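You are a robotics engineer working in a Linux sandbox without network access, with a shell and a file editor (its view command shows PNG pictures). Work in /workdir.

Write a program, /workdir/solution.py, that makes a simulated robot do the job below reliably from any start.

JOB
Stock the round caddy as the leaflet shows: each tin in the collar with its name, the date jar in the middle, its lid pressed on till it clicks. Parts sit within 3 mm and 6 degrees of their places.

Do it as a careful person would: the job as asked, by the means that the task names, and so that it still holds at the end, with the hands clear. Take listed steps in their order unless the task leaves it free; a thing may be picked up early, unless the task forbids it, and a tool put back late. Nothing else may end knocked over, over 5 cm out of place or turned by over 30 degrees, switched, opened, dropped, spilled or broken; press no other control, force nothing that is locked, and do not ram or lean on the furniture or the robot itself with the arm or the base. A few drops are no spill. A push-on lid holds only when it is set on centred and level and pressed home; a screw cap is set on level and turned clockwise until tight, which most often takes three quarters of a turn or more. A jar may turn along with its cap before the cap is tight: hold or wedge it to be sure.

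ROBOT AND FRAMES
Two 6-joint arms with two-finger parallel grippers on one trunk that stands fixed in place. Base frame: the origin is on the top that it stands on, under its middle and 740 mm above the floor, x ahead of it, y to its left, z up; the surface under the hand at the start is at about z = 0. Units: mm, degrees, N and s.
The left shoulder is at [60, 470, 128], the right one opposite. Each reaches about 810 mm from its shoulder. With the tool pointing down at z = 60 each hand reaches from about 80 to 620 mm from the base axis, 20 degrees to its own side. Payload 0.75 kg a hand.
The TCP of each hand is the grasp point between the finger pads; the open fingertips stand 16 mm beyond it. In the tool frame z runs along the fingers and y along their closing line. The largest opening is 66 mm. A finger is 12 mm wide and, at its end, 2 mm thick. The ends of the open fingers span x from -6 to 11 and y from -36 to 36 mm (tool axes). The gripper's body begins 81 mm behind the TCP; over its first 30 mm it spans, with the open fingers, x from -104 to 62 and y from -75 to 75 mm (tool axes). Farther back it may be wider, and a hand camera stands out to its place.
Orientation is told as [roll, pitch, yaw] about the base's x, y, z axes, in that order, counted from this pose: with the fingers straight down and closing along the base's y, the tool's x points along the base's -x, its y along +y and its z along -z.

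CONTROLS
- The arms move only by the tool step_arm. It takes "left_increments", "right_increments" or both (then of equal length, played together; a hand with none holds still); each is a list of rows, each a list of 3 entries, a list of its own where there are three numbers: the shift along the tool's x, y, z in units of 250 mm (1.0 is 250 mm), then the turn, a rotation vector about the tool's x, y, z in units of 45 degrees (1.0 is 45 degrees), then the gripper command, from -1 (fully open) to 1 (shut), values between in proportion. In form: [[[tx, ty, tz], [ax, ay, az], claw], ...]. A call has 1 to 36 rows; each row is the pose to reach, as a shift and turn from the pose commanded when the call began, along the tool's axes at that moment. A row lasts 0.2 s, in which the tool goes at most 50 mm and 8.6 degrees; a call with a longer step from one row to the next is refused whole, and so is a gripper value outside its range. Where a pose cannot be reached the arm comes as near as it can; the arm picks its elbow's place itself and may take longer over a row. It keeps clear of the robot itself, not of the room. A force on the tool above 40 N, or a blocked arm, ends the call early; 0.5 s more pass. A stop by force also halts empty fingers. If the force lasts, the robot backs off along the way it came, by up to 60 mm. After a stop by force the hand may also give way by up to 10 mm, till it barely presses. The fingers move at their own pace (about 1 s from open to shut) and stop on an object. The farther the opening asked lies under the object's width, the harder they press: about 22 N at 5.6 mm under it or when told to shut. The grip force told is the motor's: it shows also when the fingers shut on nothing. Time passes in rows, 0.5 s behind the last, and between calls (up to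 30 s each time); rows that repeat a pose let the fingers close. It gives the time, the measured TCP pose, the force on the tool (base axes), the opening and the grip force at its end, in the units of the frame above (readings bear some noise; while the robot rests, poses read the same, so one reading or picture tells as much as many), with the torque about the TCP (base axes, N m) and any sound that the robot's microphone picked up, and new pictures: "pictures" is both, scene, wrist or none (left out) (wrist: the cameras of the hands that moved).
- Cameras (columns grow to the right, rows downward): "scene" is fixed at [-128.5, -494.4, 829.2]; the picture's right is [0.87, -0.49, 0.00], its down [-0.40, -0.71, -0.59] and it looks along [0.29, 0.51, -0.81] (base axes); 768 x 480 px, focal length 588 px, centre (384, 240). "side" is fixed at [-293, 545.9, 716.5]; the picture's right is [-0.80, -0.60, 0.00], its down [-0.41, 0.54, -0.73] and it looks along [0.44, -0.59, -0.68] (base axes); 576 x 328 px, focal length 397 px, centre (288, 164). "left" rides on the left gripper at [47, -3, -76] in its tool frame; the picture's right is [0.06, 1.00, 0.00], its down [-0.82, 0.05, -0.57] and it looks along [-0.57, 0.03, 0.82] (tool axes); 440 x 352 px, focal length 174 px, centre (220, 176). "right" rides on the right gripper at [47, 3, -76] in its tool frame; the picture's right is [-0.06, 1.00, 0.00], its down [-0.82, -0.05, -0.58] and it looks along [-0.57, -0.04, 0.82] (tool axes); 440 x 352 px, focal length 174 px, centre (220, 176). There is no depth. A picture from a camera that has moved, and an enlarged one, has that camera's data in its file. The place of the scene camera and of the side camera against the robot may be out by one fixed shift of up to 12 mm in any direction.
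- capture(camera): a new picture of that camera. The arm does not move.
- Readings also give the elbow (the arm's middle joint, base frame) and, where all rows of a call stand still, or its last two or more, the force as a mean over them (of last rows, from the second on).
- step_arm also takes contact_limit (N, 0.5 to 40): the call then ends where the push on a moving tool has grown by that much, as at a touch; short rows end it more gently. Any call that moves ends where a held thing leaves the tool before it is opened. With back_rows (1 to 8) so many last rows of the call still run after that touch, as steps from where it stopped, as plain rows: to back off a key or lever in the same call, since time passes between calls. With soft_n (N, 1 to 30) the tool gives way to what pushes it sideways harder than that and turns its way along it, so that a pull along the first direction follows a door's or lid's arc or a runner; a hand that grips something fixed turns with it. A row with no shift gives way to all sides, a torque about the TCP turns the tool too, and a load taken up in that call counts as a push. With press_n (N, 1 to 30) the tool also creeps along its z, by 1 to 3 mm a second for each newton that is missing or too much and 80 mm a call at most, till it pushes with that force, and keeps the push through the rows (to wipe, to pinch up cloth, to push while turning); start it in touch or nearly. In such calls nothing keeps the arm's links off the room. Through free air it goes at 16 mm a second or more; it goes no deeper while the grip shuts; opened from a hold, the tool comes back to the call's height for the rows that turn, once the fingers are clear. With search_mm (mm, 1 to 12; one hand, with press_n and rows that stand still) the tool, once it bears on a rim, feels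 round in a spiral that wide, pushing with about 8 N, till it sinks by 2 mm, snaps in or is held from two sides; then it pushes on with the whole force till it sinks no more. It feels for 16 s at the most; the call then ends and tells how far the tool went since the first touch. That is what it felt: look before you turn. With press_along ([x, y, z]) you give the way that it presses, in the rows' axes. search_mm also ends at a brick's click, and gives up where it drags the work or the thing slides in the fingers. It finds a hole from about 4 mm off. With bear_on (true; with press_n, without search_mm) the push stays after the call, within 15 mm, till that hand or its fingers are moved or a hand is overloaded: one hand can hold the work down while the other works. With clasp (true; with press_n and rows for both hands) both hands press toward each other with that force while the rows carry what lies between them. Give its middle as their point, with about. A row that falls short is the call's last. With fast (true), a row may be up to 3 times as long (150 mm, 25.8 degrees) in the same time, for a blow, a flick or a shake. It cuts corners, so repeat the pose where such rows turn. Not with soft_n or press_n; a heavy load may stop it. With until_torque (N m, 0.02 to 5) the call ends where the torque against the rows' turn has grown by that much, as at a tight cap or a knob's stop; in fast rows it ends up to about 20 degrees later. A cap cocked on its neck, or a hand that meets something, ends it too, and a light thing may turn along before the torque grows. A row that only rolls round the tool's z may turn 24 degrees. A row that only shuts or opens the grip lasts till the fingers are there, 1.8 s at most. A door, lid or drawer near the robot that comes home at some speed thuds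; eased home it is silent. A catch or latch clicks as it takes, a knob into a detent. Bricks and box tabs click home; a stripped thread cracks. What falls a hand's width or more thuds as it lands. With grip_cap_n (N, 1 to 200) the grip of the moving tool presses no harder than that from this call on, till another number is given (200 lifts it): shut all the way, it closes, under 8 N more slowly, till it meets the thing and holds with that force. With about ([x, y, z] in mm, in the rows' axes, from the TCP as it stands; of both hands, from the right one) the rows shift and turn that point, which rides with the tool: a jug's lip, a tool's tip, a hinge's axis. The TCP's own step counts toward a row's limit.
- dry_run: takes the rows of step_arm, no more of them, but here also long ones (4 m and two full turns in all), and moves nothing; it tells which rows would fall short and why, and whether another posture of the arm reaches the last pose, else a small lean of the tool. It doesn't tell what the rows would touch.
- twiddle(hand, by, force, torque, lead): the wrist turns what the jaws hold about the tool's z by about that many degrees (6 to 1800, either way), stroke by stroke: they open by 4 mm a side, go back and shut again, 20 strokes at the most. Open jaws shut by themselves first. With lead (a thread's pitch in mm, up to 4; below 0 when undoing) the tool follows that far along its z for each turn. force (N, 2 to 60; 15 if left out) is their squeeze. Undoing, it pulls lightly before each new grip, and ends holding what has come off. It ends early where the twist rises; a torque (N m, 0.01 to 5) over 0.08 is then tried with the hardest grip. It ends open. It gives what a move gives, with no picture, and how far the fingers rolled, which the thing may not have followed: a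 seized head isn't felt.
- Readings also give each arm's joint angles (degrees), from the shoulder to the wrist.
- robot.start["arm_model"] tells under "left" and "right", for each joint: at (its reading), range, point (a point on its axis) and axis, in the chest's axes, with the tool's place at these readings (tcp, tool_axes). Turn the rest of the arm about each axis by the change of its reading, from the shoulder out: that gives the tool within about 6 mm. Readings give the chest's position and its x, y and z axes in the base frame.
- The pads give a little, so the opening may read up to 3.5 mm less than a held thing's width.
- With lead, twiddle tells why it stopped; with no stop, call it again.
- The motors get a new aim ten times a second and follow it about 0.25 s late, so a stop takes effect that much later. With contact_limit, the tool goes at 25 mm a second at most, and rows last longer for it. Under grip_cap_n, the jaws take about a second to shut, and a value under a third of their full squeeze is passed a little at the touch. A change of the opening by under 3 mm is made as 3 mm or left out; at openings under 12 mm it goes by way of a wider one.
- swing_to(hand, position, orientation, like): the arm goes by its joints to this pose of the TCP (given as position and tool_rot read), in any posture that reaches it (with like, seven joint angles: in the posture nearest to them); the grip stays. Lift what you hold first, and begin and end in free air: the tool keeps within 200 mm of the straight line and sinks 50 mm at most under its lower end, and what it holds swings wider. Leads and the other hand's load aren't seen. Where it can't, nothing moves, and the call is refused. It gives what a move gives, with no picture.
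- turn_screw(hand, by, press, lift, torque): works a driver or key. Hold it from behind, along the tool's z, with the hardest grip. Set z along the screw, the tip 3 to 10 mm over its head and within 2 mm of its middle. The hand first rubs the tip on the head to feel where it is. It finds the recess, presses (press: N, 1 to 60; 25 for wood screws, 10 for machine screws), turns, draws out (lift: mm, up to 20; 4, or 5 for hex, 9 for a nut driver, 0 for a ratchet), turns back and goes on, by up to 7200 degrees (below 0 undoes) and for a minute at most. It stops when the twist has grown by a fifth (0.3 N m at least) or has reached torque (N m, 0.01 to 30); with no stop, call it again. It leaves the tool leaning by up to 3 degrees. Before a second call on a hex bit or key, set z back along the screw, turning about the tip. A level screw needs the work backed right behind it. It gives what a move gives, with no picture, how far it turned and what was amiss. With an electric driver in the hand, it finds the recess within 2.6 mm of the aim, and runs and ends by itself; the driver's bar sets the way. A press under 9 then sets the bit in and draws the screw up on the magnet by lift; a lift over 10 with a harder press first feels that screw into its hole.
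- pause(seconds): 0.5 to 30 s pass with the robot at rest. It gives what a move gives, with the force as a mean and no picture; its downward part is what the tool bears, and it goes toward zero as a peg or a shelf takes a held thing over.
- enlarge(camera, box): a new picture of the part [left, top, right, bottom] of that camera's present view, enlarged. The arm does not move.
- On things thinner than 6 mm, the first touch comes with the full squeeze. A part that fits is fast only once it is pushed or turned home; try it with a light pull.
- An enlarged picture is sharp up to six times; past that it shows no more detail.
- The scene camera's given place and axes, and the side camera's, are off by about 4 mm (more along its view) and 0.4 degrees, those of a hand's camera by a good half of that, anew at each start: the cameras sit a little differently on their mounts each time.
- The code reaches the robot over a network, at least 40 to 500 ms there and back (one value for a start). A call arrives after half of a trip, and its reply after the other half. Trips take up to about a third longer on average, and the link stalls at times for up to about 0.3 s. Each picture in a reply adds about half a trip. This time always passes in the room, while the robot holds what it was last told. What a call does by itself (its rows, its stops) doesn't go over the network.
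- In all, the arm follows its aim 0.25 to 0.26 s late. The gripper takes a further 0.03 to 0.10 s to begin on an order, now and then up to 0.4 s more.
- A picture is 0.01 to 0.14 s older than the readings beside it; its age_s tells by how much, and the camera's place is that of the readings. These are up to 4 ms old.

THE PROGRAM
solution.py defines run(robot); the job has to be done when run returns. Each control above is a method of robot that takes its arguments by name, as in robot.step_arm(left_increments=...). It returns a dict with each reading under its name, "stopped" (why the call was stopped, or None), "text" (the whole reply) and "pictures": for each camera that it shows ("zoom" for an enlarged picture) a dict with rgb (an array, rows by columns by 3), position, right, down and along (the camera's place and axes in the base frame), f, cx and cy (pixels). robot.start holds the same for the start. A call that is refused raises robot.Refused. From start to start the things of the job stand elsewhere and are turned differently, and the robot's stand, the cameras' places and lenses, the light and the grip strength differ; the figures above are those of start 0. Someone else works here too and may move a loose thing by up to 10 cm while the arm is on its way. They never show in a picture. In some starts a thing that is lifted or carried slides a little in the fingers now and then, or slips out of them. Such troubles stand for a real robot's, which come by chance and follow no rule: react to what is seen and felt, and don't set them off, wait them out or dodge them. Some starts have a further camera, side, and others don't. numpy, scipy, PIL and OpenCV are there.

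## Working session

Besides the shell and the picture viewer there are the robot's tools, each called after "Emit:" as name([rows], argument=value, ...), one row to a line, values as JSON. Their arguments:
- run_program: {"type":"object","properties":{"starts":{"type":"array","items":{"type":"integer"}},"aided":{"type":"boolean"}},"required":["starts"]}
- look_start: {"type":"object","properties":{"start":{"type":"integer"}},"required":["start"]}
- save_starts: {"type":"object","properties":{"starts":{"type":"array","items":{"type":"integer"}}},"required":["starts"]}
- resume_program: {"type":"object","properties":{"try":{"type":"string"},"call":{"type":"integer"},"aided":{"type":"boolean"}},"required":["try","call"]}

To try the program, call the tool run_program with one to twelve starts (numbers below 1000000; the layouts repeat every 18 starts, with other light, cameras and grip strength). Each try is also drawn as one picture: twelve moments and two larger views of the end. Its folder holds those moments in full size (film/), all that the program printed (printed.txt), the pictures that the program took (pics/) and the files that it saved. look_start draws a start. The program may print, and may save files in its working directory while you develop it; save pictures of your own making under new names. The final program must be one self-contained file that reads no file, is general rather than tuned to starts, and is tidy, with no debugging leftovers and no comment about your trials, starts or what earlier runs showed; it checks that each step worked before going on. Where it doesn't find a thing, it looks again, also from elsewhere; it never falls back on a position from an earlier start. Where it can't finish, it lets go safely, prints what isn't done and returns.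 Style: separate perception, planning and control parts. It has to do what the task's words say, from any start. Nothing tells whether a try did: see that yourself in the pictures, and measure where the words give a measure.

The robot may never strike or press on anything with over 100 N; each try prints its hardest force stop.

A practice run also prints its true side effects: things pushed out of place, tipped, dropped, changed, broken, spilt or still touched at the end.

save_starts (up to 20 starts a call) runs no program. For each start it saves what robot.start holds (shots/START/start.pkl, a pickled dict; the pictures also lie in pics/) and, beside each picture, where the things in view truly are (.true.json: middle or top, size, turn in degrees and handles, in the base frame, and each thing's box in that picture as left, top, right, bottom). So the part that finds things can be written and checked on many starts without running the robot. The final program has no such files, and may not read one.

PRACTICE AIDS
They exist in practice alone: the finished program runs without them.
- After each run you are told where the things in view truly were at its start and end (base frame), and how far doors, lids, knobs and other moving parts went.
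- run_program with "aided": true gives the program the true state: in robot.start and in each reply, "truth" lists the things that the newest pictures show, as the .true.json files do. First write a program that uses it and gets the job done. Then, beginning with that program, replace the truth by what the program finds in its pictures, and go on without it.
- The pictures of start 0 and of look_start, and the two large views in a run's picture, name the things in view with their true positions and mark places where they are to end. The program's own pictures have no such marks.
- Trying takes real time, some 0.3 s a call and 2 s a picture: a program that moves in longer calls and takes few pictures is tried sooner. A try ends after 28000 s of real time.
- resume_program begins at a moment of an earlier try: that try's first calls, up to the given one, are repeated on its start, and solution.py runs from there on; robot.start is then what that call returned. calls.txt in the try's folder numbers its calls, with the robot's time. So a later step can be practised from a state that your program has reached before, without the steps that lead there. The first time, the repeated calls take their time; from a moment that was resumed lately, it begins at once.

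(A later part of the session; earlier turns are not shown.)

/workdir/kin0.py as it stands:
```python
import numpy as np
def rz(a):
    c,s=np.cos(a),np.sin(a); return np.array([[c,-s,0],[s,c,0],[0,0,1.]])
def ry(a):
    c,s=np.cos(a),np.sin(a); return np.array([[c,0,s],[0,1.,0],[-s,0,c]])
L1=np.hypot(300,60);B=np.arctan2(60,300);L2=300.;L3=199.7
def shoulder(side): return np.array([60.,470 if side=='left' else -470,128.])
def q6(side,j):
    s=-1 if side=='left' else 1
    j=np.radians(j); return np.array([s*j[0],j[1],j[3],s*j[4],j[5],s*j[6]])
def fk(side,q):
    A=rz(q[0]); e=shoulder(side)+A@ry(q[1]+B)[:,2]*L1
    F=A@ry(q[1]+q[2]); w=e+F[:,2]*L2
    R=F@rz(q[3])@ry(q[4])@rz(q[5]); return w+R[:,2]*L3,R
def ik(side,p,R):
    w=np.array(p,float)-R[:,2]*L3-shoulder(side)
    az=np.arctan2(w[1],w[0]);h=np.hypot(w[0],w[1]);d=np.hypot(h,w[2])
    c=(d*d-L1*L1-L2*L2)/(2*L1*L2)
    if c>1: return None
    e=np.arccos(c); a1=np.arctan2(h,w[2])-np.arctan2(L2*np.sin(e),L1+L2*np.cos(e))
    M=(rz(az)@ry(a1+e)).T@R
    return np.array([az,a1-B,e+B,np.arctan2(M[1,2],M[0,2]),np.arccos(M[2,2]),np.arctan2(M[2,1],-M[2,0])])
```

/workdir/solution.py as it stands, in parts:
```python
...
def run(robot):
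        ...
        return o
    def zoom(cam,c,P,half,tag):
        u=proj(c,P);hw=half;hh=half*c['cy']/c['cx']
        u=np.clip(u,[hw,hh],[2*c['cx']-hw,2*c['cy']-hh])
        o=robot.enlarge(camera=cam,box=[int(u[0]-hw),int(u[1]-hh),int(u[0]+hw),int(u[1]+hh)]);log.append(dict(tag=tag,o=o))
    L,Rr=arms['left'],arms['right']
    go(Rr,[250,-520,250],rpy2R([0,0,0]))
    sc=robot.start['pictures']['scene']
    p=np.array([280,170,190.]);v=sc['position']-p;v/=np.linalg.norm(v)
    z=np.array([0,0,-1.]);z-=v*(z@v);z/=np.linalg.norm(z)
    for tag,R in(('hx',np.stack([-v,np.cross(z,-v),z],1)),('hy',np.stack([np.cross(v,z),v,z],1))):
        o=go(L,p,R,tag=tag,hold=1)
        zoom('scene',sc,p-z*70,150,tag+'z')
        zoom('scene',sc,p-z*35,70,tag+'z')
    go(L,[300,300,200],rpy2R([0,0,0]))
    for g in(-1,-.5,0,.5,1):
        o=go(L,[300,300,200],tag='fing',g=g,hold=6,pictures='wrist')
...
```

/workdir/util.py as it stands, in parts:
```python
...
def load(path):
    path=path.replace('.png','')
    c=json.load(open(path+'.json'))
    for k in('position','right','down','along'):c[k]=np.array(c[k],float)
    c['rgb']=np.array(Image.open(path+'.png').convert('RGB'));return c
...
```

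View /workdir/v/a.png

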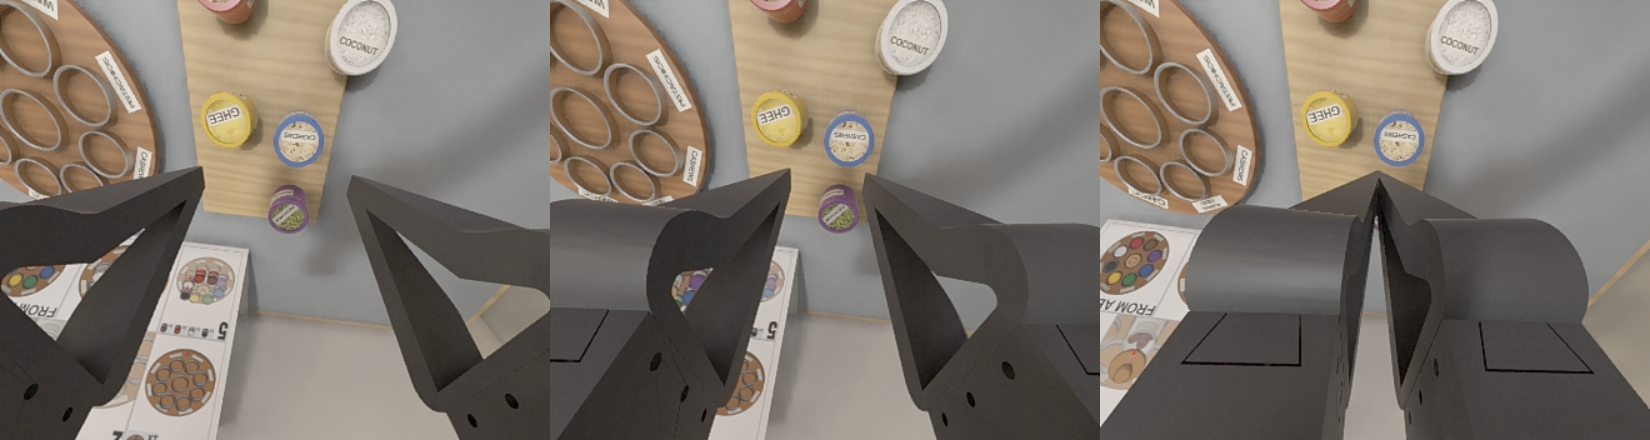

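```bash
mkdir -p /workdir/src; cd /workdir/src; cat > 00_head.py <<'EOF'
"""Stock the round caddy in the leaflet's order: date jar, its lid, then the eight tins.

Perception fits edge models of the caddy and the parts to the pictures, planning picks
arm, grasp and route against a clearance model, and control drives the soft joints with
their friction made up for. Lengths are in mm, angles in radians unless a name says deg.
"""
import itertools
from dataclasses import dataclass, field

import cv2
import numpy as np
from scipy.optimize import linear_sum_assignment
from scipy.spatial.transform import Rotation

# ======================================================================================
# Geometry
# ======================================================================================

DEG = np.pi / 180
UP = np.array([0.0, 0.0, 1.0])
TOOL_DOWN = np.diag([-1.0, 1.0, -1.0])


class Trouble(Exception):
    """A step did not work out; the caller may look again and retry."""


def unit(v):
    v = np.asarray(v, float)
    return v / np.maximum(np.linalg.norm(v, axis=-1, keepdims=True), 1e-12)


def norm(v):
    return float(np.linalg.norm(v))


def wrap(angle):
    return (angle + np.pi) % (2 * np.pi) - np.pi


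def angle_between(a, b):
    return float(np.arccos(np.clip(unit(a) @ unit(b), -1, 1)))


def rot_z(a):
    c, s = np.cos(a), np.sin(a)
    return np.array([[c, -s, 0], [s, c, 0], [0, 0, 1.0]])


def rot_y(a):
    c, s = np.cos(a), np.sin(a)
    return np.array([[c, 0, s], [0, 1.0, 0], [-s, 0, c]])


def rot_vec(v):
    return cv2.Rodrigues(np.asarray(v, float))[0]


def vec_of(rotation):
    return Rotation.from_matrix(rotation).as_rotvec()


def swing(a, b):
    """The shortest rotation that takes direction a to direction b."""
    axis = np.cross(a, b)
    if norm(axis) < 1e-9:
        axis = np.cross(a, [1.0, 0.1, 0.0])
    return rot_vec(unit(axis) * angle_between(a, b))


def heading(a):
    """Level unit vectors at the angles a."""
    a = np.asarray(a, float)
    return np.stack([np.cos(a), np.sin(a), np.zeros_like(a)], -1)


def around(count, phase=0.0):
    return heading(phase + np.arange(count) * 2 * np.pi / count)


def level_grid(reach, step, heights=(0.0,)):
    """Shifts on a level grid within a circle."""
    ticks = np.arange(-int(reach / step), int(reach / step) + 1) * step
    grid = np.array(list(itertools.product(ticks, ticks, heights)), float)
    return grid[np.hypot(grid[:, 0], grid[:, 1]) <= reach + 0.3 * step]


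class Pose:
    """A rigid frame: its axes as the columns of R, its origin p."""

    def __init__(self, R=None, p=(0, 0, 0)):
        self.R = np.eye(3) if R is None else np.asarray(R, float)
        self.p = np.asarray(p, float)

    def __matmul__(self, other):
        return Pose(self.R @ other.R, self.R @ other.p + self.p)

    @property
    def axis(self):
        return self.R[:, 2]

    @property
    def yaw(self):
        return float(np.arctan2(self.R[1, 0], self.R[0, 0]))

    def inverse(self):
        return Pose(self.R.T, -self.R.T @ self.p)

    def to_world(self, points):
        return np.asarray(points, float) @ self.R.T + self.p

    def to_local(self, points):
        return (np.asarray(points, float) - self.p) @ self.R

    def shifted(self, shift):
        return Pose(self.R, self.p + shift)

    def turned(self, rotation, about=None):
        about = self.p if about is None else about
        return Pose(rotation @ self.R, about + rotation @ (self.p - about))

    def minus(self, other):
        """Turn (as a rotation vector) and shift that take the other pose to this one."""
        return np.r_[vec_of(self.R @ other.R.T), self.p - other.p]


@dataclass
class Cylinder:
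    """A solid cylinder along the z axis of its pose."""
    pose: Pose
    radius: float
    low: float
    high: float

    def distance(self, points):
        local = self.pose.to_local(points)
        out = np.hypot(local[..., 0], local[..., 1]) - self.radius
        over = np.maximum(self.low - local[..., 2], local[..., 2] - self.high)
        return np.hypot(np.maximum(out, 0), np.maximum(over, 0)) + np.minimum(np.maximum(out, over), 0)

    def hides(self, points, eye, grow=0.0):
        """Which of the points lie behind this cylinder as seen from the eye."""
        start = self.pose.to_local(points)
        ray = self.pose.to_local(eye) - start
        a = ray[:, 0] ** 2 + ray[:, 1] ** 2 + 1e-9
        b = start[:, 0] * ray[:, 0] + start[:, 1] * ray[:, 1]
        root = b * b - a * (start[:, 0] ** 2 + start[:, 1] ** 2 - (self.radius + grow) ** 2)
        half = np.sqrt(np.maximum(root, 0))
        rise = np.where(np.abs(ray[:, 2]) < 1e-6, 1e-6, ray[:, 2])
        ends = (np.array([[self.low - grow], [self.high + grow]]) - start[:, 2]) / rise
        enter = np.maximum(np.maximum((-b - half) / a, ends.min(0)), 0)
        leave = np.minimum(np.minimum((-b + half) / a, ends.max(0)), 1)
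        return (root > 0) & (enter < leave)

EOF
cat > 10_things.py <<'EOF'

# ======================================================================================
# What the things and the hand look like
# ======================================================================================

PLATE_RADIUS, PLATE_TOP, COLLAR_TOP, COLLAR_RING = 138.0, 20.0, 32.0, 82.0
RED_DOT = np.array([-125.0, 0.0, PLATE_TOP])
BOARD_TOP = 10.0
JAR, LID = "date jar", "date jar lid"
# The collars' names anticlockwise from the red dot, as the leaflet shows them from above.
COLLAR_NAMES = ["sesame", "coconut", "cardamom", "ghee", "pumpkin seed", "cashew", "pistachio", "walnut"]
LEAFLET_ORDER = [JAR, LID, "pistachio", "cashew", "pumpkin seed", "ghee",
                 "cardamom", "coconut", "sesame", "walnut"]
COLLARS = dict(zip(COLLAR_NAMES, COLLAR_RING * around(8, 202.5 * DEG)))
COLLARS[JAR] = np.zeros(3)


def circle_edges(centre, radius, outward, count):
    """Points of a level circle, with tangents that have the side 'outward' (+1, -1) on their right."""
    spokes = around(count, 0.5 * np.pi / count)
    return np.asarray(centre) + radius * spokes, outward * np.cross(UP, spokes)


class CaddyShape:
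    """The caddy's edges between wood and not wood; the latter lies right of each tangent."""
    signed = True

    def __init__(self):
        rims, flat = [], []
        for name, centre in COLLARS.items():
            bore = 30.0 if name == JAR else 26.0
            rims.append(circle_edges(centre + COLLAR_TOP * UP, bore + 3, -1, 32))
            rims.append(circle_edges(centre + (COLLAR_TOP - 1.4) * UP, bore, 1, 32))
        for out in around(8, 22.5 * DEG):
            centre, side = 122.6 * out + (PLATE_TOP + 0.6) * UP, np.cross(UP, out)
            for sign in (-1, 1):
                for across, along, count in ((8.6 * out, 25 * side, 9), (27.2 * side, 6 * out, 4)):
                    points = centre + sign * across + np.outer(np.linspace(-1, 1, count), along)
                    flat.append((points, np.tile(-sign * np.cross(UP, unit(across)), (count, 1))))
        self.rims = [np.vstack(part) for part in zip(*rims)]
        self.labels = [np.vstack(part) for part in zip(*flat)]
        self.plate = circle_edges((PLATE_TOP - 0.7) * UP, PLATE_RADIUS, 1, 96)
        self.collars = [Cylinder(Pose(p=centre), 34.0 if name == JAR else 30.0, PLATE_TOP, COLLAR_TOP + 1)
                        for name, centre in COLLARS.items()]

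    def edges(self, eye):
        far = ((eye - self.plate[0])[:, :2] * self.plate[0][:, :2]).sum(1) < 0
        low = [np.vstack([a, b[far]]) for a, b in zip(self.labels, self.plate)]
        seen = ~np.any([collar.hides(low[0], eye) for collar in self.collars], axis=0)
        return np.vstack([self.rims[0], low[0][seen]]), np.vstack([self.rims[1], low[1][seen]])


CADDY = CaddyShape()

# Cross-sections of a finger: tool z, x from, x to, and y from, y to beyond half the opening.
FINGER_SECTIONS = np.array([[16, -4, 7, 0, 2], [8, -6, 9, 0.3, 5], [0, -8, 11, 0.5, 8], [-8, -11, 13, 0.8, 11],
                            [-16, -13, 15, 1, 13.5], [-26, -17, 18, 1.5, 17], [-36, -20, 21, 2, 20],
                            [-46, -24, 27, 2.2, 22], [-56, -27, 31, 2.5, 23], [-72, -22, 23, 2.5, 23]])
FULL_OPENING = 66.0


def finger_points(side, opening):
    """Points on one finger's outline in the tool frame."""
    return np.array([[x, side * (opening / 2 + y), z] for z, x0, x1, y0, y1 in FINGER_SECTIONS
                     for x in (x0, (x0 + x1) / 2, x1) for y in (y0, y1)])

EOF
cat > 20_view.py <<'EOF'

# ======================================================================================
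# Perception: pictures and edge fitting
# ======================================================================================

def camera_pose(picture):
    u, _, v = np.linalg.svd(np.stack([picture["right"], picture["down"], picture["along"]], 1))
    return Pose(u @ v, picture["position"])


class View:
    """A picture, where it was taken from, and which of its pixels the fingers cover."""

    def __init__(self, picture, pose=None):
        self.rgb = np.asarray(picture["rgb"], np.float32)
        self.pose = camera_pose(picture) if pose is None else pose
        self.focal = float(picture["f"])
        self.centre = np.array([picture["cx"], picture["cy"]]) - 0.5
        self.free = np.zeros(self.rgb.shape[:2], np.float32)
        self.free[2:-2, 2:-2] = 1
        self.cache = {}

    def cover(self, points):
        """Marks the outline of these points as not showing the room."""
        ahead = self.pose.to_local(points)[:, 2] > 3
        outline = cv2.convexHull(np.round(self.project(points[ahead])).astype(np.int32))
        cv2.fillConvexPoly(self.free, outline, 0)
        cv2.polylines(self.free, [outline], True, 0, max(2, int(0.05 * self.focal)))

    def project(self, points):
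        local = self.pose.to_local(points)
        return self.centre + self.focal * local[..., :2] / np.maximum(local[..., 2:], 1.0)

    def pixel_size(self, point):
        return max(self.pose.to_local(point)[2], 1.0) / self.focal

    @staticmethod
    def sample(image, pixels):
        """Interpolated values of an image at an array of pixels; zero outside it."""
        shape, count = pixels.shape[:-1], pixels[..., 0].size
        flat = np.zeros((count // 1024 * 1024 + 1024, 2), np.float32)
        flat[:count] = np.clip(pixels.reshape(-1, 2), -1e4, 1e4)
        values = cv2.remap(image, flat.reshape(-1, 1024, 2), None, cv2.INTER_LINEAR)
        return values.reshape((-1,) + image.shape[2:])[:count].reshape(shape + image.shape[2:])

    def shows(self, points):
        return self.sample(self.free, self.project(points)) > 0.99

    def colours(self, points):
        return self.sample(self.rgb, self.project(points))

    def channels(self, signed):
        """What edges are sought in: how unlike wood a pixel is, or its brightness and hue."""
        if signed not in self.cache:
            rgb = cv2.GaussianBlur(self.rgb, (0, 0), 0.6) * (140 / max(np.percentile(self.rgb[::4, ::4], 75), 40))
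            r, g, b = cv2.split(rgb)
            if signed:
                self.cache[signed] = np.dstack([b - 0.55 * r, 0 * r])
            else:
                total = r + g + b + 60
                self.cache[signed] = np.dstack([100 * np.log(total), 500 * (r - g) / total, 350 * (g - b) / total])
        return self.cache[signed]

    def edge_field(self, signed, blur):
        """Edge directions as a vector field of at most unit length; unsigned ones at twice their angle."""
        blur = max(round(2 * blur) / 2, 0.5)
        if (signed, blur) not in self.cache:
            image = self.channels(signed)
            if signed or blur > 1:
                image = cv2.GaussianBlur(image, (0, 0), blur / 2)
            gx, gy = (cv2.Sobel(image, cv2.CV_32F, *d, scale=0.125) for d in ((1, 0), (0, 1)))
            xx, yy, xy = (gx * gx).sum(2), (gy * gy).sum(2), (gx * gy).sum(2)
            if signed:
                vectors = np.dstack([gx[..., 0], gy[..., 0]]) / np.sqrt(xx + yy + 9)[..., None]
            else:
                vectors = np.dstack([xx - yy, 2 * xy]) / (xx + yy + 6)[..., None]
            self.cache[signed, blur] = cv2.GaussianBlur(vectors * self.free[..., None], (0, 0), blur * 0.7)
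        return self.cache[signed, blur]

    def edge_points(self, shape, pose, hiders=(), cropped=True):
        """The shape's edge points that can be seen from here: in space, as pixels, and their normals."""
        points, tangents = shape.edges(pose.to_local(self.pose.p))
        points, tangents = pose.to_world(points), tangents @ pose.R.T
        seen = self.shows(points) if cropped else np.ones(len(points), bool)
        for hider in hiders:
            seen &= ~hider.hides(points, self.pose.p, 1.5)
        points, tangents = points[seen], tangents[seen]
        pixels = self.project(points)
        along = unit(self.project(points + 0.1 * tangents) - pixels)
        return points, pixels, np.stack([-along[:, 1], along[:, 0]], 1)


def edge_votes(view, shape, pose, shifts, blur_mm, hiders=(), stride=1):
    """For each shift of the pose: the summed agreement of edges with the shape's, and how many were in view."""
    points, _, normals = view.edge_points(shape, pose, hiders, cropped=False)
    points, normals = points[::stride], normals[::stride]
    if not shape.signed:
        normals = np.stack([normals[:, 0] ** 2 - normals[:, 1] ** 2, 2 * normals[:, 0] * normals[:, 1]], 1)
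    local = (view.pose.to_local(points).astype(np.float32)[None]
             + (shifts @ view.pose.R).astype(np.float32)[:, None])
    pixels = local[..., :2] * (view.focal / np.maximum(local[..., 2:], 1)) + view.centre.astype(np.float32)
    vectors = view.edge_field(shape.signed, min(blur_mm / view.pixel_size(pose.p), 5))
    votes = view.sample(vectors, pixels).reshape(len(shifts), -1) @ normals.ravel().astype(np.float32)
    return votes, view.sample(view.free, pixels).sum(1), len(points)


def scan(views, shape, poses, shifts, blur_mm, hiders=(), keep=1, stride=1):
    """Tries each pose at each shift; gives the best (score, pose) pairs, one for a pose at most."""
    found = []
    for pose in poses:
        parts = [edge_votes(view, shape, pose, shifts, blur_mm, hiders, stride) for view in views]
        votes, seen = sum(p[0] for p in parts), sum(p[1] for p in parts)
        scores = votes / (seen + 0.25 * max(p[2] for p in parts) + 1)
        best = int(np.argmax(scores))
        found.append((float(scores[best]), pose.shifted(shifts[best])))
    return sorted(found, key=lambda item: -item[0])[:keep]


def nearest_edges(view, signed, pixels, normals, reach):
    """How far along each normal the likeliest edge lies (pixels), and its strength."""
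    steps = np.linspace(-reach, reach, 25)
    half = max(0.6, reach / 8)
    probes = pixels[:, None] + steps[None, :, None] * normals[:, None]
    image, across = view.channels(signed), half * normals[:, None]
    slope = (view.sample(image, probes + across) - view.sample(image, probes - across)) / (2 * half)
    slope = slope[..., 0] if signed else np.linalg.norm(slope, axis=2)
    slope *= view.sample(view.free, probes) > 0.99
    peak = (slope[:, 1:-1] >= slope[:, :-2]) & (slope[:, 1:-1] > slope[:, 2:])
    merit = peak * np.sqrt(np.maximum(slope[:, 1:-1], 0)) * np.exp(-1.2 * (steps[1:-1] / reach) ** 2)
    rows, best = np.arange(len(pixels)), merit.argmax(1) + 1
    before, top, after = (slope[rows, best + k] for k in (-1, 0, 1))
    vertex = np.clip(0.5 * (before - after) / np.minimum(before - 2 * top + after, -1e-6), -0.5, 0.5)
    return steps[best] + vertex * (steps[1] - steps[0]), np.where(merit.max(1) > 0, top, 0)


@dataclass
class Fit:
    pose: Pose
    support: float          # share of the visible edge points that lie on an edge
    count: int              # number of edge points in view
    covariance: np.ndarray  # of turn and shift about the pose's origin


def refine(views, shape, pose, spread, reaches_mm, hiders=(), anchor=None):
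    """Draws the shape onto the nearest edges; spread is how far (turn, shift) it may leave the anchor."""
    anchor = anchor or pose
    prior = np.diag(1 / np.asarray(spread, float) ** 2)
    hessian, support, count = prior, 0.0, 0
    for reach_mm in reaches_mm:
        rows, gaps, weights, scales = [np.zeros((0, 6))], [np.zeros(0)], [np.zeros(0)], [np.zeros(0)]
        for view in views:
            points, pixels, normals = view.edge_points(shape, pose, hiders)
            if len(points) < 4:
                continue
            reach = max(reach_mm / view.pixel_size(pose.p), 1.6)
            gap, strength = nearest_edges(view, shape.signed, pixels, normals, reach)
            local = view.pose.to_local(points)
            slant = -(normals * local[:, :2]).sum(1) / local[:, 2]
            pull = (np.c_[normals, slant] * view.focal / local[:, 2:]) @ view.pose.R.T
            rows.append(np.c_[np.cross(points - pose.p, pull), pull])
            gaps.append(gap)
            weights.append(strength ** 2 / (strength ** 2 + 6))
            scales.append(np.full(len(gap), max(0.3 * reach, 0.5)))
        rows, gaps, weights, scales = map(np.concatenate, (rows, gaps, weights, scales))
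        step, count = np.zeros(6), len(gaps)
        for _ in range(4):
            trust = weights / (1 + ((gaps - rows @ step) / scales) ** 2)
            hessian = rows.T @ (rows * trust[:, None]) + prior
            step = np.linalg.solve(hessian, rows.T @ (gaps * trust) - prior @ pose.minus(anchor))
        support = float((weights * np.exp(-0.5 * ((gaps - rows @ step) / (1.2 * scales)) ** 2)).sum() / max(count, 1))
        pose = pose.turned(rot_vec(step[:3])).shifted(step[3:])
    return Fit(pose, support, count, np.linalg.inv(hessian))


def spread(tilt_deg, spin_deg, level_mm, height_mm):
    return np.array([tilt_deg * DEG, tilt_deg * DEG, spin_deg * DEG, level_mm, level_mm, height_mm])


def top_view(view, centre, half, step):
    """The level plane through the centre as the view shows it: grid points, their colours, which are seen."""
    ticks = np.arange(-half, half + step / 2, step)
    points = np.asarray(centre, float) + np.stack([*np.meshgrid(ticks, ticks), np.zeros((len(ticks),) * 2)], -1)
    return points, view.colours(points), view.shows(points)


def peaks(image, count, apart):
    """Rows and columns of the highest local maxima."""
    rows, cols = np.nonzero(image >= cv2.dilate(image, np.ones((2 * apart + 1,) * 2, np.uint8)))
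    order = np.argsort(-image[rows, cols])[:count]
    return list(zip(rows[order], cols[order]))

EOF
cat > 22_caddy.py <<'EOF'

# ======================================================================================
# Perception: the caddy
# ======================================================================================

CADDY_SUPPORT = 0.55
WORK_CENTRE, WORK_HALF = np.array([300.0, 40.0, 0.0]), 600.0


def track_caddy(view, guess, hiders=(), doubt_mm=8.0, doubt_deg=0.0, yaws_deg=(0,)):
    """Fits the caddy near a guess. doubt_deg is how far the camera may be turned from where it is told."""
    leans = (-doubt_deg, 0, doubt_deg) if doubt_deg else (0,)
    poses = [guess.turned(rot_vec(np.array([a, b, yaw]) * DEG))
             for a in leans for b in leans for yaw in yaws_deg]
    step = float(np.clip(doubt_mm / 8, 1.5, 3.5))
    heights = (-3 * doubt_deg, 0, 3 * doubt_deg) if doubt_deg else (0,)
    starts = scan([view], CADDY, poses, level_grid(doubt_mm, step, heights), 0.7 * step, hiders,
                  keep=4, stride=5 if len(poses) > 20 else 3)
    loose = spread(2 + doubt_deg, 5, 10, 4 + 3 * doubt_deg)
    fits = [refine([view], CADDY, pose, loose, (5, 4, 3, 2.5, 2, 1.5, 1.2), hiders) for _, pose in starts]
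    best = max(fits, key=lambda fit: fit.support)
    return best if best.support > CADDY_SUPPORT and best.count > 110 else None


def brown_discs(view, count):
    """Places where the view shows a disc of brown wood of the plate's size."""
    step = 6.0
    points, rgb, seen = top_view(view, WORK_CENTRE + PLATE_TOP * UP, WORK_HALF, step)
    r, g, b = cv2.split(rgb + 4)
    brown = np.clip((r / g - 1.2) / 0.15, -1, 1) * (g > 0.9 * b) * seen
    ticks = np.arange(-30, 31) * step
    radius = np.hypot(*np.meshgrid(ticks, ticks))
    kernel = 1.0 * (radius < PLATE_RADIUS) - 1.3 * ((radius > PLATE_RADIUS + 5) & (radius < PLATE_RADIUS + 40))
    match = cv2.filter2D((brown + 0.3 * seen).astype(np.float32), -1, kernel, borderType=cv2.BORDER_CONSTANT)
    return [points[at] * [1, 1, 0] for at in peaks(match, count, 8)]


def face_red_dot(view, pose, hiders=()):
    """Turns the pose by eighths till the red dot is where it belongs; None if the dot is not seen."""
    turns = [pose @ Pose(rot_z(k * 45 * DEG)) for k in range(8)]
    redness = []
    for turn in turns:
        spot, wood = (turn.to_world(RED_DOT + offsets) for offsets in
                      (3 * around(6), np.array([[14, 0, 0], [17, 0, 0], [9, 7, 0], [9, -7, 0]])))
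        if not view.shows(spot).all() or any(h.hides(spot, view.pose.p, 2).any() for h in hiders):
            redness.append(0.0)
            continue
        (r, g, b), (wr, wg, wb) = (np.median(view.colours(p), 0) + 5 for p in (spot, wood))
        redness.append(min((r - 2 * g + b) / r - (wr - 2 * wg + wb) / wr, 1.0) * (r > 1.3 * g) * (r > 0.9 * wr))
    second, first = np.argsort(redness)[-2:]
    return turns[first] if redness[first] > 0.17 and redness[first] > redness[second] + 0.12 else None


def find_caddy(view, hiders=(), doubt_deg=0.0):
    """Seeks the caddy in the whole view; its turn is found only up to an eighth."""
    for centre in brown_discs(view, 3):
        fit = track_caddy(view, Pose(p=centre), hiders, 35, doubt_deg, np.arange(0, 45, 3))
        if fit:
            return fit
    return None

EOF
cat > 30_kin.py <<'EOF'

# ======================================================================================
# Planning: the arms' kinematics and their calibration
# ======================================================================================

def told_pose(reply, side):
    turn = Rotation.from_euler("xyz", reply[side + "_tool_rot"], degrees=True).as_matrix()
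    return Pose(turn @ TOOL_DOWN, reply[side + "_position"])


class Chain:
    """One arm: waist, shoulder, elbow and a wrist whose three axes meet."""

    def __init__(self, start, side):
        model = start["arm_model"][side]
        points, joints = np.array(model["point"], float), [0, 1, 3, 4, 5, 6]
        self.shoulder = np.array(start["chest position"], float) + points[1]
        self.upper, self.fore = norm(points[3] - points[1]), norm(points[5] - points[3])
        self.hand = norm(np.array(model["tcp"]) - points[5])
        out = np.cross(model["axis"][1], UP)
        self.crook = np.arctan2((points[3] - points[1]) @ out, (points[3] - points[1])[2]) - model["at"][1] * DEG
        self.low, self.high = np.array(model["range"], float)[joints].T * DEG

    def forward(self, q):
        waist = rot_z(q[0])
        fore = waist @ rot_y(q[1] + q[2])
        tool = fore @ rot_z(q[3]) @ rot_y(q[4]) @ rot_z(q[5])
        elbow = self.shoulder + self.upper * waist @ rot_y(q[1] + self.crook)[:, 2]
        return Pose(tool, elbow + self.fore * fore[:, 2] + self.hand * tool[:, 2])

    def stretch(self, pose):
        """The wrist's distance from the shoulder as a share of the straight arm."""
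        return norm(pose.p - self.hand * pose.axis - self.shoulder) / (self.upper + self.fore)

    def inverse(self, pose):
        """Joint angles with the elbow up; a pose that is too far gives the straight arm."""
        wrist = pose.p - self.hand * pose.axis - self.shoulder
        bend = np.arccos(np.clip((wrist @ wrist - self.upper ** 2 - self.fore ** 2)
                                 / (2 * self.upper * self.fore), -1, 1))
        waist = np.arctan2(wrist[1], wrist[0])
        upper = (np.arctan2(np.hypot(wrist[0], wrist[1]), wrist[2])
                 - np.arctan2(self.fore * np.sin(bend), self.upper + self.fore * np.cos(bend)))
        m = (rot_z(waist) @ rot_y(upper + bend)).T @ pose.R
        return np.array([waist, upper - self.crook, bend + self.crook, np.arctan2(m[1, 2], m[0, 2]),
                         np.arccos(np.clip(m[2, 2], -1, 1)), np.arctan2(m[2, 1], -m[2, 0])])

    def jacobian(self, q):
        """Turn and shift of the tool for each joint."""
        pose = self.forward(q)
        return np.array([self.forward(q + d).minus(pose) for d in 1e-5 * np.eye(6)]).T / 1e-5

    def levers(self, q):
        """How hard gravity bears on each joint, as a share of the most it can."""
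        fore = np.sin(q[1] + q[2])
        tool = -self.forward(q).axis @ heading(q[0])
        return np.array([0, 0.55 * np.sin(q[1] + self.crook) + 0.45 * fore - 0.1 * tool,
                         fore - 0.25 * tool, 0, -tool, 0])


class Calibration:
    """A Kalman filter for each arm's joint offsets and camera mount, and for the caddy's place.

    Every fit of the caddy in a hand's picture tells where that camera truly is.
    """
    ARM_SPREAD = np.r_[np.array([0.7, 1, 1, 3.5, 3.5, 3.5]) * DEG, [0.25 * DEG] * 3, [2.0] * 3]
    CADDY = slice(24, 27)

    def __init__(self, chains, mounts):
        self.chains, self.mounts = chains, mounts
        self.slots = {side: slice(12 * k, 12 * k + 12) for k, side in enumerate(chains)}
        self.state = np.zeros(27)
        self.covariance = np.diag(np.r_[self.ARM_SPREAD, self.ARM_SPREAD, 1, 1, 1] ** 2)
        self.looks = dict.fromkeys(chains, 0)

    def offsets(self, side):
        return self.state[self.slots[side]][:6]

    def camera(self, side, q, state=None):
        own = (self.state if state is None else state)[self.slots[side]]
        mount = self.mounts[side].turned(rot_vec(own[6:9])).shifted(own[9:])
        return self.chains[side].forward(q + own[:6]) @ mount

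    def caddy(self, state=None):
        x, y, yaw = (self.state if state is None else state)[self.CADDY]
        return Pose(rot_z(yaw), (x, y, 0))

    def reset_caddy(self, pose):
        self.state[self.CADDY] = pose.p[0], pose.p[1], pose.yaw
        self.covariance[self.CADDY, :] = self.covariance[:, self.CADDY] = 0
        self.loosen_caddy(25, 8 * DEG)

    def loosen_caddy(self, shift, turn):
        self.covariance[self.CADDY, self.CADDY] += np.diag([shift, shift, turn]) ** 2

    def learn(self, side, q, camera, fit):
        """Takes in a fit of the caddy that was made with the camera believed at 'camera'."""
        seen = camera.inverse() @ fit.pose

        def misfit(state):
            return (self.camera(side, q, state) @ seen).minus(self.caddy(state))

        noise = 3 * fit.covariance + np.diag(spread(0.15, 0.15, 0.5, 0.5) ** 2)
        state, nudges = self.state.copy(), 1e-5 * np.eye(len(self.state))
        for _ in range(3):
            error = misfit(state)
            slopes = np.array([misfit(state + nudge) - error for nudge in nudges]).T / 1e-5
            gain = self.covariance @ slopes.T @ np.linalg.inv(slopes @ self.covariance @ slopes.T + noise)
            state = self.state - gain @ (error + slopes @ (self.state - state))
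        self.state, self.covariance = state, self.covariance - gain @ slopes @ self.covariance
        self.looks[side] += 1

EOF
cat > 40_arm.py <<'EOF'

# ======================================================================================
# Control: moving a soft arm
# ======================================================================================

class Lag:
    """Learns by how much each joint stays off its command: a sag, and friction against its motion."""

    def __init__(self):
        # For each joint: sag, sag per gravity lever, friction, friction per gravity lever.
        self.terms = np.array([[0, 0, 0.19, 0], [-0.4, 1.2, 0.75, 0.6], [0, 0, 0.5, 0],
                               [0, 0, 0.25, 0], [0, 0, 0.28, 0], [0, 0, 0.25, 0]]) * DEG
        doubt = np.array([[0.15, 0, 0.06, 0], [0.6, 0.8, 0.3, 0.3], [0.4, 0.3, 0.2, 0.1],
                          [0.3, 0, 0.15, 0], [0.3, 0.3, 0.12, 0.1], [0.3, 0, 0.12, 0]]) * DEG
        self.covariance = np.array([np.diag(row ** 2) for row in doubt])

    @staticmethod
    def factors(levers, ways):
        return np.stack([np.ones(6), levers, -ways, -ways * np.abs(levers)], 1)

    def expected(self, levers, ways):
        return (self.terms * self.factors(levers, ways)).sum(1)

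    def learn(self, levers, ways, lag, joints, travel):
        drift = (0.02 + 0.15 * min(travel, 1.0)) * DEG
        for j in np.nonzero(joints)[0]:
            row, covariance = self.factors(levers, ways)[j], self.covariance[j]
            covariance += np.diag([drift, 0, drift / 5, 0]) ** 2
            gain = covariance @ row / (row @ covariance @ row + (0.05 * DEG) ** 2)
            self.terms[j] += gain * (lag[j] - row @ self.terms[j])
            covariance -= np.outer(gain, row @ covariance)


class Arm:
    """Drives one arm to true poses: joint offsets, sag and friction are made up for in the commands."""
    ROW_MM, ROW_TURN, MAX_ROWS = 46.0, 8.0 * DEG, 36

    def __init__(self, robot, side, chain, calibration):
        self.robot, self.side, self.chain, self.calibration = robot, side, chain, calibration
        self.lag = Lag()
        self.claw = -1.0
        self.sounds = []
        self.take_in(robot.start)
        self.command = told_pose(robot.start, side)

    def take_in(self, reply):
        self.reply = reply
        self.q = self.chain.inverse(told_pose(reply, self.side))
        self.opening = float(reply[self.side + "_gripper_width"])

    @property
    def pose(self):
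        return self.chain.forward(self.q + self.calibration.offsets(self.side))

    def joints_for(self, pose):
        return self.chain.inverse(pose) - self.calibration.offsets(self.side)

    def aim(self, q, ways):
        """The command under which the joints come to q when they move these ways (0: at rest)."""
        return q - self.lag.expected(self.chain.levers(q), ways)

    def send(self, aims, picture=False):
        """Plays joint commands, one row each unless they lie too far apart."""
        poses, last = [], self.command
        for aim in aims:
            pose = self.chain.forward(aim)
            step = pose.minus(last)
            count = int(max(norm(step[:3]) / self.ROW_TURN, norm(step[3:]) / self.ROW_MM)) + 1
            poses += [last.turned(rot_vec(step[:3] * k / count)).shifted(step[3:] * k / count)
                      for k in range(1, count + 1)]
            last = pose
        while poses:
            batch, poses = poses[:self.MAX_ROWS], poses[self.MAX_ROWS:]
            steps = [self.command.inverse() @ pose for pose in batch]
            rows = [[(s.p / 250).tolist(), (vec_of(s.R) / (45 * DEG)).tolist(), self.claw] for s in steps]
            extra = {"pictures": "wrist"} if picture and not poses else {}
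            self.take_in(self.robot.step_arm(**{self.side + "_increments": rows}, **extra))
            self.command = batch[-1]
            if self.reply["stopped"]:
                raise Trouble(f"the {self.side} arm stopped: {self.reply['stopped']}")

    def follow(self, path, free=True, picture=False):
        """Moves through true poses, a row each, and comes to rest with no friction bearing on the joints."""
        joints = [self.q] + [self.joints_for(pose) for pose in path]
        ways, turned_at, aims = np.zeros(6), self.q.copy(), []
        for before, q in zip(joints, joints[1:]):
            ahead = np.where(np.abs(q - before) > 1e-5, np.sign(q - before), ways)
            ahead *= np.abs(np.array(joints) - self.q).max(0) > 0.03 * DEG
            turned_at = np.where(ahead != ways, before, turned_at)
            ways = ahead
            if not aims:
                aims.append(self.aim(before, 0.9 * ways))
            aims.append(self.aim(q, ways))
        goal, driven = joints[-1], aims[-1]
        self.send(aims + [driven] * 3 + [self.aim(goal, 0 * ways)], picture)
        if free:
            moved = (ways != 0) & (ways * (self.q - turned_at) > 0.08 * DEG)
            self.lag.learn(self.chain.levers(self.q), ways, self.q - driven, moved, np.abs(goal - joints[0]).max())

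    def move_straight(self, goal, step_mm=8.0, free=True, picture=False):
        start = self.pose
        step = goal.minus(start)
        count = int(max(norm(step[3:]) / step_mm, norm(step[:3]) / (min(0.5 * step_mm, 6) * DEG))) + 1
        self.follow([start.turned(rot_vec(step[:3] * k / count)).shifted(step[3:] * k / count)
                     for k in range(1, count + 1)], free, picture)

    def set_opening(self, opening, rows=4):
        self.claw = float(np.clip(1 - 2 * opening / FULL_OPENING, -1, 1))
        self.send([self.aim(self.q, np.zeros(6))] * rows)

    def view(self, picture=None):
        """The hand camera's picture at its calibrated place, with the fingers masked."""
        picture = picture or self.robot.capture(camera=self.side)["pictures"][self.side]
        view = View(picture, self.calibration.camera(self.side, self.q))
        for side in (-1, 1):
            view.cover(self.pose.to_world(finger_points(side, self.opening)))
        return view

EOF
cat > 32_route.py <<'EOF'

def arm_frame(chain, pose):
    """A tool pose as its arm sees it: bearing, radius, height, lean (two numbers) and spin."""
    offset = pose.p - chain.shoulder
    bearing = np.arctan2(offset[1], offset[0])
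    turn = rot_z(-bearing) @ pose.R
    lean = swing(-UP, turn[:, 2])
    spin = TOOL_DOWN @ lean.T @ turn
    return np.r_[bearing, np.hypot(offset[0], offset[1]), pose.p[2], vec_of(lean)[:2],
                 np.arctan2(spin[1, 0], spin[0, 0])]


def from_arm_frame(chain, values):
    bearing, radius, height, lean_x, lean_y, spin = values
    return Pose(rot_z(bearing) @ rot_vec([lean_x, lean_y, 0]) @ TOOL_DOWN @ rot_z(spin),
                chain.shoulder * [1, 1, 0] + radius * heading(bearing) + height * UP)


def sweep(chain, stops, step_mm=28.0):
    """Poses along a path through stops given in the arm's frame, easing into the last."""
    path = []
    for k, (a, b) in enumerate(zip(stops, stops[1:])):
        change = np.abs(b - a)
        length = norm([change[0] * max(a[1], b[1]), change[1], change[2]])
        turn = norm(change[3:5]) + abs((b - a)[5] - (b - a)[0])
        count = int(max(length / step_mm, turn / (6.5 * DEG), change[5] / (8 * DEG))) + 1
        shares = list(np.arange(1, count + 1) / count)
        if k == len(stops) - 2:
            shares[-1:] = [1 - 0.4 / count, 1 - 0.12 / count, 1.0]
        path += [from_arm_frame(chain, a + share * (b - a)) for share in shares]
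    return path

EOF
cd /workdir; cat > build.sh <<'EOF'
#!/bin/bash
# usage: build.sh [extra dev file]
cd /workdir; cat src/[0-9]*.py > core.py; cat core.py $@ > solution.py; python3 -c "import ast;ast.parse(open('solution.py').read())"
EOF
chmod +x build.sh; ./build.sh; cat > t_caddy.py <<'EOF'
from core import *
import pickle,json,time,sys
np.set_printoptions(precision=2,suppress=True,linewidth=200)
for s in range(18):
    d=pickle.load(open(f'shots/{s}/start.pkl','rb'))
    T={t['name']:t for t in json.load(open(f'shots/{s}/pics/000_scene.true.json'))['things']}['round caddy']
    out=f'{s:2d}'
    for cam in('scene','side'):
        v=View(d['pictures'][cam]);t=time.time();f=find_caddy(v)
        if f:
            p=face_red_dot(v,f.pose)
            out+=f' | {cam} {f.support:.2f} {f.pose.p-np.array(T["centre"])*[1,1,0]} {"nodot" if p is None else round(wrap(p.yaw-(T["yaw"]+90)*DEG)/DEG,1)} {time.time()-t:.1f}s'
        else: out+=f' | {cam} none'
    print(out)
EOF
python3 t_caddy.py
```

```text
 0 | scene 0.85 [ 5.85  4.75 -6.35] -0.7 0.2s | side 0.63 [-5.29  3.64 -4.91] -0.5 0.1s
 1 | scene none | side 0.70 [ 7.51 -2.79 -5.06] -0.2 0.1s
 2 | scene 0.78 [ 0.26  4.64 -4.92] -0.3 0.1s | side none
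 3 | scene 0.60 [ 3.45 -0.14 -9.35] -0.3 0.1s | side 0.74 [-4.87  6.74 -1.73] -0.3 0.1s
 4 | scene 0.79 [-3.14 -5.7  -1.61] -0.3 0.1s | side 0.76 [ 1.08 -1.91 -4.3 ] -0.2 0.1s
 5 | scene 0.67 [-5.7   7.36 -3.55] 0.2 0.1s | side 0.72 [-5.42 -4.81 -1.46] 0.2 0.1s
 6 | scene 0.82 [ 6.73 -1.26 -1.1 ] -0.0 0.1s | side 0.69 [-1.   -6.41 -0.32] -0.2 0.1s
 7 | scene 0.67 [ 2.75  6.94 -2.2 ] 0.6 0.1s | side none
 8 | scene 0.68 [  2.88  -2.69 -12.05] 0.0 0.1s | side 0.70 [-6.19 -5.12 -6.39] 0.2 0.1s
 9 | scene 0.77 [ 4.79 -7.03 -8.88] 0.2 0.1s | side 0.82 [ 6.77  3.3  -5.44] 0.1 0.1s
10 | scene 0.80 [-5.51  1.52 -8.45] -0.2 0.1s | side none
11 | scene 0.62 [-19.13   2.89  -0.78] 0.1 0.1s | side none
12 | scene 0.74 [-9.44  5.47 -3.28] 0.1 0.1s | side 0.63 [-10.46  -0.65  -1.92] -0.0 0.1s
13 | scene 0.73 [-6.   -0.27  1.12] -0.4 0.1s | side 0.60 [-7.8  -0.8  -4.44] -0.3 0.1s
14 | scene none | side none
15 | scene 0.66 [-5.2  -8.28 -1.26] 0.3 0.1s | side none
16 | scene 0.81 [-8.95 -3.32 -0.67] 0.1 0.1s | side none
17 | scene 0.75 [ 4.95 -8.19 -6.14] 0.8 0.2s | side none
```

```bash
cd /workdir; cat > dev_survey.py <<'EOF'

import pickle
np.set_printoptions(precision=2,suppress=True,linewidth=200)
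def run(robot):
    st=robot.start
    chains={s:Chain(st,s) for s in('left','right')}
    mounts={s:told_pose(st,s).inverse()@camera_pose(st['pictures'][s]) for s in chains}
    cal=Calibration(chains,mounts);arms={s:Arm(robot,s,chains[s],cal) for s in chains}
    data=dict(start=st,views=[],moves=[])
    def go(a,v,picture=False):
        s=-1 if a.side=='left' else 1
        v=np.array([s*v[0]*DEG,v[1],v[2],v[3]*DEG,v[4]*DEG,v[5]*DEG])
        a.follow(sweep(a.chain,[arm_frame(a.chain,a.pose),v]),picture=picture)
        e=a.pose.minus(from_arm_frame(a.chain,v));print(a.side,'err',e[3:],e[:3]/DEG)
        if picture:
            data['views'].append(dict(side=a.side,q=a.q,opening=a.opening,pic=a.reply['pictures'][a.side],truth=a.reply.get('truth')))
            return a.view(a.reply['pictures'][a.side])
    for a in arms.values(): go(a,(-15,230,215,0,0,0))
    data['scene']=robot.capture(camera='scene')['pictures']['scene']
    v=View(data['scene']);f=find_caddy(v)
    if f is None: v=View(st['pictures']['side']);f=find_caddy(v)
    print('scene',f.support,f.pose.p)
    cal.reset_caddy(face_red_dot(v,f.pose) or f.pose)
    for a in arms.values():
        s=-1 if a.side=='left' else 1
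        b,D=arm_frame(a.chain,Pose(TOOL_DOWN,cal.caddy().p))[:2];b=s*b/DEG
        for w in((b,min(D-70,500),190,0,0,0),(b-s*6,min(D-30,515),170,0,0,-50),(b+s*6,min(D-30,515),170,0,0,50),(b,min(D-90,560),165,0,-20,0),(b,min(D-10,470),180,12,12,0)):
            view=go(a,w,True);first=cal.looks[a.side]==0
            f=track_caddy(view,cal.caddy(),(),40,5,np.arange(-9,10,3)) if first else track_caddy(view,cal.caddy(),(),16,0,(-3,0,3))
            if f:
                e=f.pose.minus(cal.caddy());cal.learn(a.side,a.q,view.pose,f);print('   fit %.2f'%f.support,f.count,e[3:],e[:3]/DEG)
            else: print('   NOFIT')
        sl=cal.slots[a.side];k=np.r_[[1/DEG]*9,1,1,1]
        print(cal.state[sl]*k,'\n',np.sqrt(np.diag(cal.covariance))[sl]*k,cal.state[24:])
        for w in((50,430),(22,440),(20,330),(55,310),(55,180),(15,200)):
            go(a,(w[0],w[1],215,0,10,0),True)
        if TEST:
            go(a,(b,500,150,0,0,0));g=a.pose;rng=np.random.default_rng(0)
            for k in range(16):
                g=g.shifted(rng.normal(size=3)*[2,2,1] if k%4 else [0,0,-12]);a.move_straight(g,4)
                e=a.pose.minus(g);p=a.pose.p
                if k%4==3:a.take_in(robot.pause(seconds=4))
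                print('   small',k,e[3:],e[:3]/DEG,a.pose.p-p)
            print(a.lag.terms/DEG)
            go(a,(b,450,200,0,0,0))
        go(a,(-15,230,215,0,0,0))
    data['cal']=(cal.state,cal.covariance)
    pickle.dump(data,open('survey.pkl','wb'))
TEST=True
EOF
./build.sh dev_survey.py
```

```text
(no output)
```

Emit:
run_program(starts=[3], aided=true)

```text
start 3: the program ran to its end; ended at 230 s after 71 calls; force stops 0; side effects: none; picture: runs/005_start3/film.png
truly, at the start (base frame, mm): round caddy middle [319.0, 11.0, 16.0], turned 174.0 degrees; walnut tin middle [152.0, -194.0, 27.0], turned -131.0 degrees; sesame tin middle [441.0, 286.0, 30.0], turned 50.0 degrees; coconut tin middle [144.0, 331.0, 23.0], turned 57.0 degrees; cardamom tin middle [263.0, -372.0, 28.0], turned 44.0 degrees; ghee tin middle [229.0, 251.0, 33.0], turned -6.0 degrees; pumpkin seed tin middle [260.0, -209.0, 33.0], turned -144.0 degrees; cashew tin middle [281.0, 327.0, 33.0], turned 2.0 degrees; pistachio tin middle [296.0, 232.0, 33.0], turned -90.0 degrees; date jar middle [378.0, -223.0, 43.0], turned 149.0 degrees; date jar lid middle [360.0, -310.0, 28.0], turned 90.0 degrees; jar board middle [305.0, -265.0, 5.0], turned -90.0 degrees; tin board middle [305.0, 265.0, 5.0], turned -90.0 degrees; leaflet middle [589.0, 83.0, 133.0], turned -90.0 degrees
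truly, at the end (base frame, mm): round caddy middle [319.0, 11.0, 16.0], turned 174.0 degrees; walnut tin middle [152.0, -194.0, 27.0], turned -131.0 degrees; sesame tin middle [441.0, 286.0, 30.0], turned 50.0 degrees; coconut tin middle [144.0, 331.0, 23.0], turned 57.0 degrees; cardamom tin middle [263.0, -372.0, 28.0], turned 44.0 degrees; ghee tin middle [229.0, 251.0, 33.0], turned -6.0 degrees; pumpkin seed tin middle [260.0, -209.0, 33.0], turned -144.0 degrees; cashew tin middle [281.0, 327.0, 33.0], turned 2.0 degrees; pistachio tin middle [296.0, 232.0, 33.0], turned -90.0 degrees; date jar middle [378.0, -223.0, 43.0], turned 149.0 degrees; date jar lid middle [360.0, -310.0, 28.0], turned 90.0 degrees; tin board middle [305.0, 265.0, 5.0], turned -90.0 degrees; jar board middle [305.0, -265.0, 5.0], turned -90.0 degrees
  -0.05]
 [ 0.22  0.    0.03  0.  ]
 [ 0.11 -0.02  0.06  0.03]
 [-0.    0.   -0.17  0.  ]]
left err [-0.74  0.44 -1.67] [0.13 0.17 0.  ]
left err [-0.74  0.79 -2.53] [-1.39 -0.28 -0.14]
right err [-2.76  1.36 -0.5 ] [-0.91 -1.21 -0.49]
   fit 0.76 739 [-15.72 -16.11  -1.28] [-1.77  1.47  1.2 ]
right err [-0.56  2.54 -2.46] [-0.24 -0.36 -0.01]
   fit 0.77 691 [-0.3  -2.59 -0.33] [ 0.05  0.01 -0.06]
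right err [ 0.17 -3.08  4.77] [ 0.06 -0.25 -0.07]
   fit 0.76 729 [-1.09 -0.64  0.15] [-0.17  0.07  0.1 ]
right err [0.36 2.3  0.97] [ 0.46 -0.33 -0.39]
   fit 0.71 726 [-0.52 -0.67 -0.53] [ 0.12  0.06 -0.02]
right err [-0.7  -1.69  2.46] [ 0.42 -0.31  0.49]
   fit 0.73 691 [-0.31 -0.61  0.09] [-0.12  0.14  0.18]
[ 0.22  0.27 -0.22 -0.4  -2.32  1.84  0.06  0.01  0.03 -1.22 -1.43 -0.23] 
 [0.17 0.29 0.37 0.14 0.24 0.39 0.14 0.15 0.25 0.75 0.86 1.02] [326.27  11.16  -1.68]
right err [-0.08  3.29 -0.74] [0.44 0.5  0.17]
right err [1.4  1.46 0.07] [ 0.42  0.47 -0.03]
right err [-0.83 -1.51 -0.4 ] [ 0.25 -0.16  0.04]
right err [ 0.64 -1.64  1.42] [-0.12 -0.63  0.  ]
right err [ 0.06 -0.55 -0.58] [-0.09 -0.41  0.05]
right err [-0.09  0.93 -1.27] [0.64 0.47 0.21]
right err [-0.76  1.06 -0.76] [-0.52 -0.25 -0.1 ]
   small 0 [-0.51 -0.81  0.36] [-0.31  0.05  0.12] [0. 0. 0.]
   small 1 [-0.69  0.97  0.58] [-0.05 -0.31  0.13] [0. 0. 0.]
   small 2 [-2.5   1.05 -0.56] [ 0.09 -0.26  0.13] [0. 0. 0.]
   small 3 [-3.4   0.64  2.5 ] [-0.04 -0.09  0.12] [0.61 0.3  0.63]
   small 4 [-1.08 -0.1  -2.56] [-0.27  0.13  0.13] [0. 0. 0.]
   small 5 [ 1.56  0.76 -0.5 ] [ 0.21 -0.23  0.14] [0. 0. 0.]
   small 6 [ 2.09 -1.08 -0.47] [ 0.04 -0.13  0.14] [0. 0. 0.]
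   small 7 [ 1.21  0.82 -0.34] [ 0.15 -0.16 -0.16] [-0.1  -0.5   0.59]
   small 8 [ 0.1  -0.49  0.09] [-0.29  0.07 -0.15] [0. 0. 0.]
   small 9 [0.37 0.23 0.55] [ 0.02  0.02 -0.15] [0. 0. 0.]
   small 10 [-0.53 -0.05 -0.07] [ 0.14 -0.16 -0.15] [0. 0. 0.]
   small 11 [-0.81 -0.86  0.04] [ 0.01  0.01 -0.15] [0.6  0.4  1.11]
   small 12 [ 0.07 -0.58 -0.51] [-0.3   0.06 -0.14] [0. 0. 0.]
   small 13 [ 0.21 -0.05 -1.57] [ 0.1  -0.03 -0.03] [0. 0. 0.]
   small 14 [ 0.52 -1.12  0.16] [-0.21  0.02 -0.03] [0. 0. 0.]
   small 15 [0.43 1.15 0.65] [ 0.19 -0.08 -0.04] [ 0.  -0.3 -0.2]
[[ 0.11  0.    0.14  0.  ]
 [-0.44  1.35  0.46  0.71]
 [ 0.06 -0.08  0.4  -0.04]
 [-0.34  0.   -0.03  0.  ]
 [ 0.08  0.15  0.02  0.06]
 [ 0.14  0.    0.02  0.  ]]
right err [-0.29  1.56 -0.75] [ 0.05 -0.22  0.17]
right err [-0.29  0.45  0.23] [ 1.17 -0.21  0.03]
```

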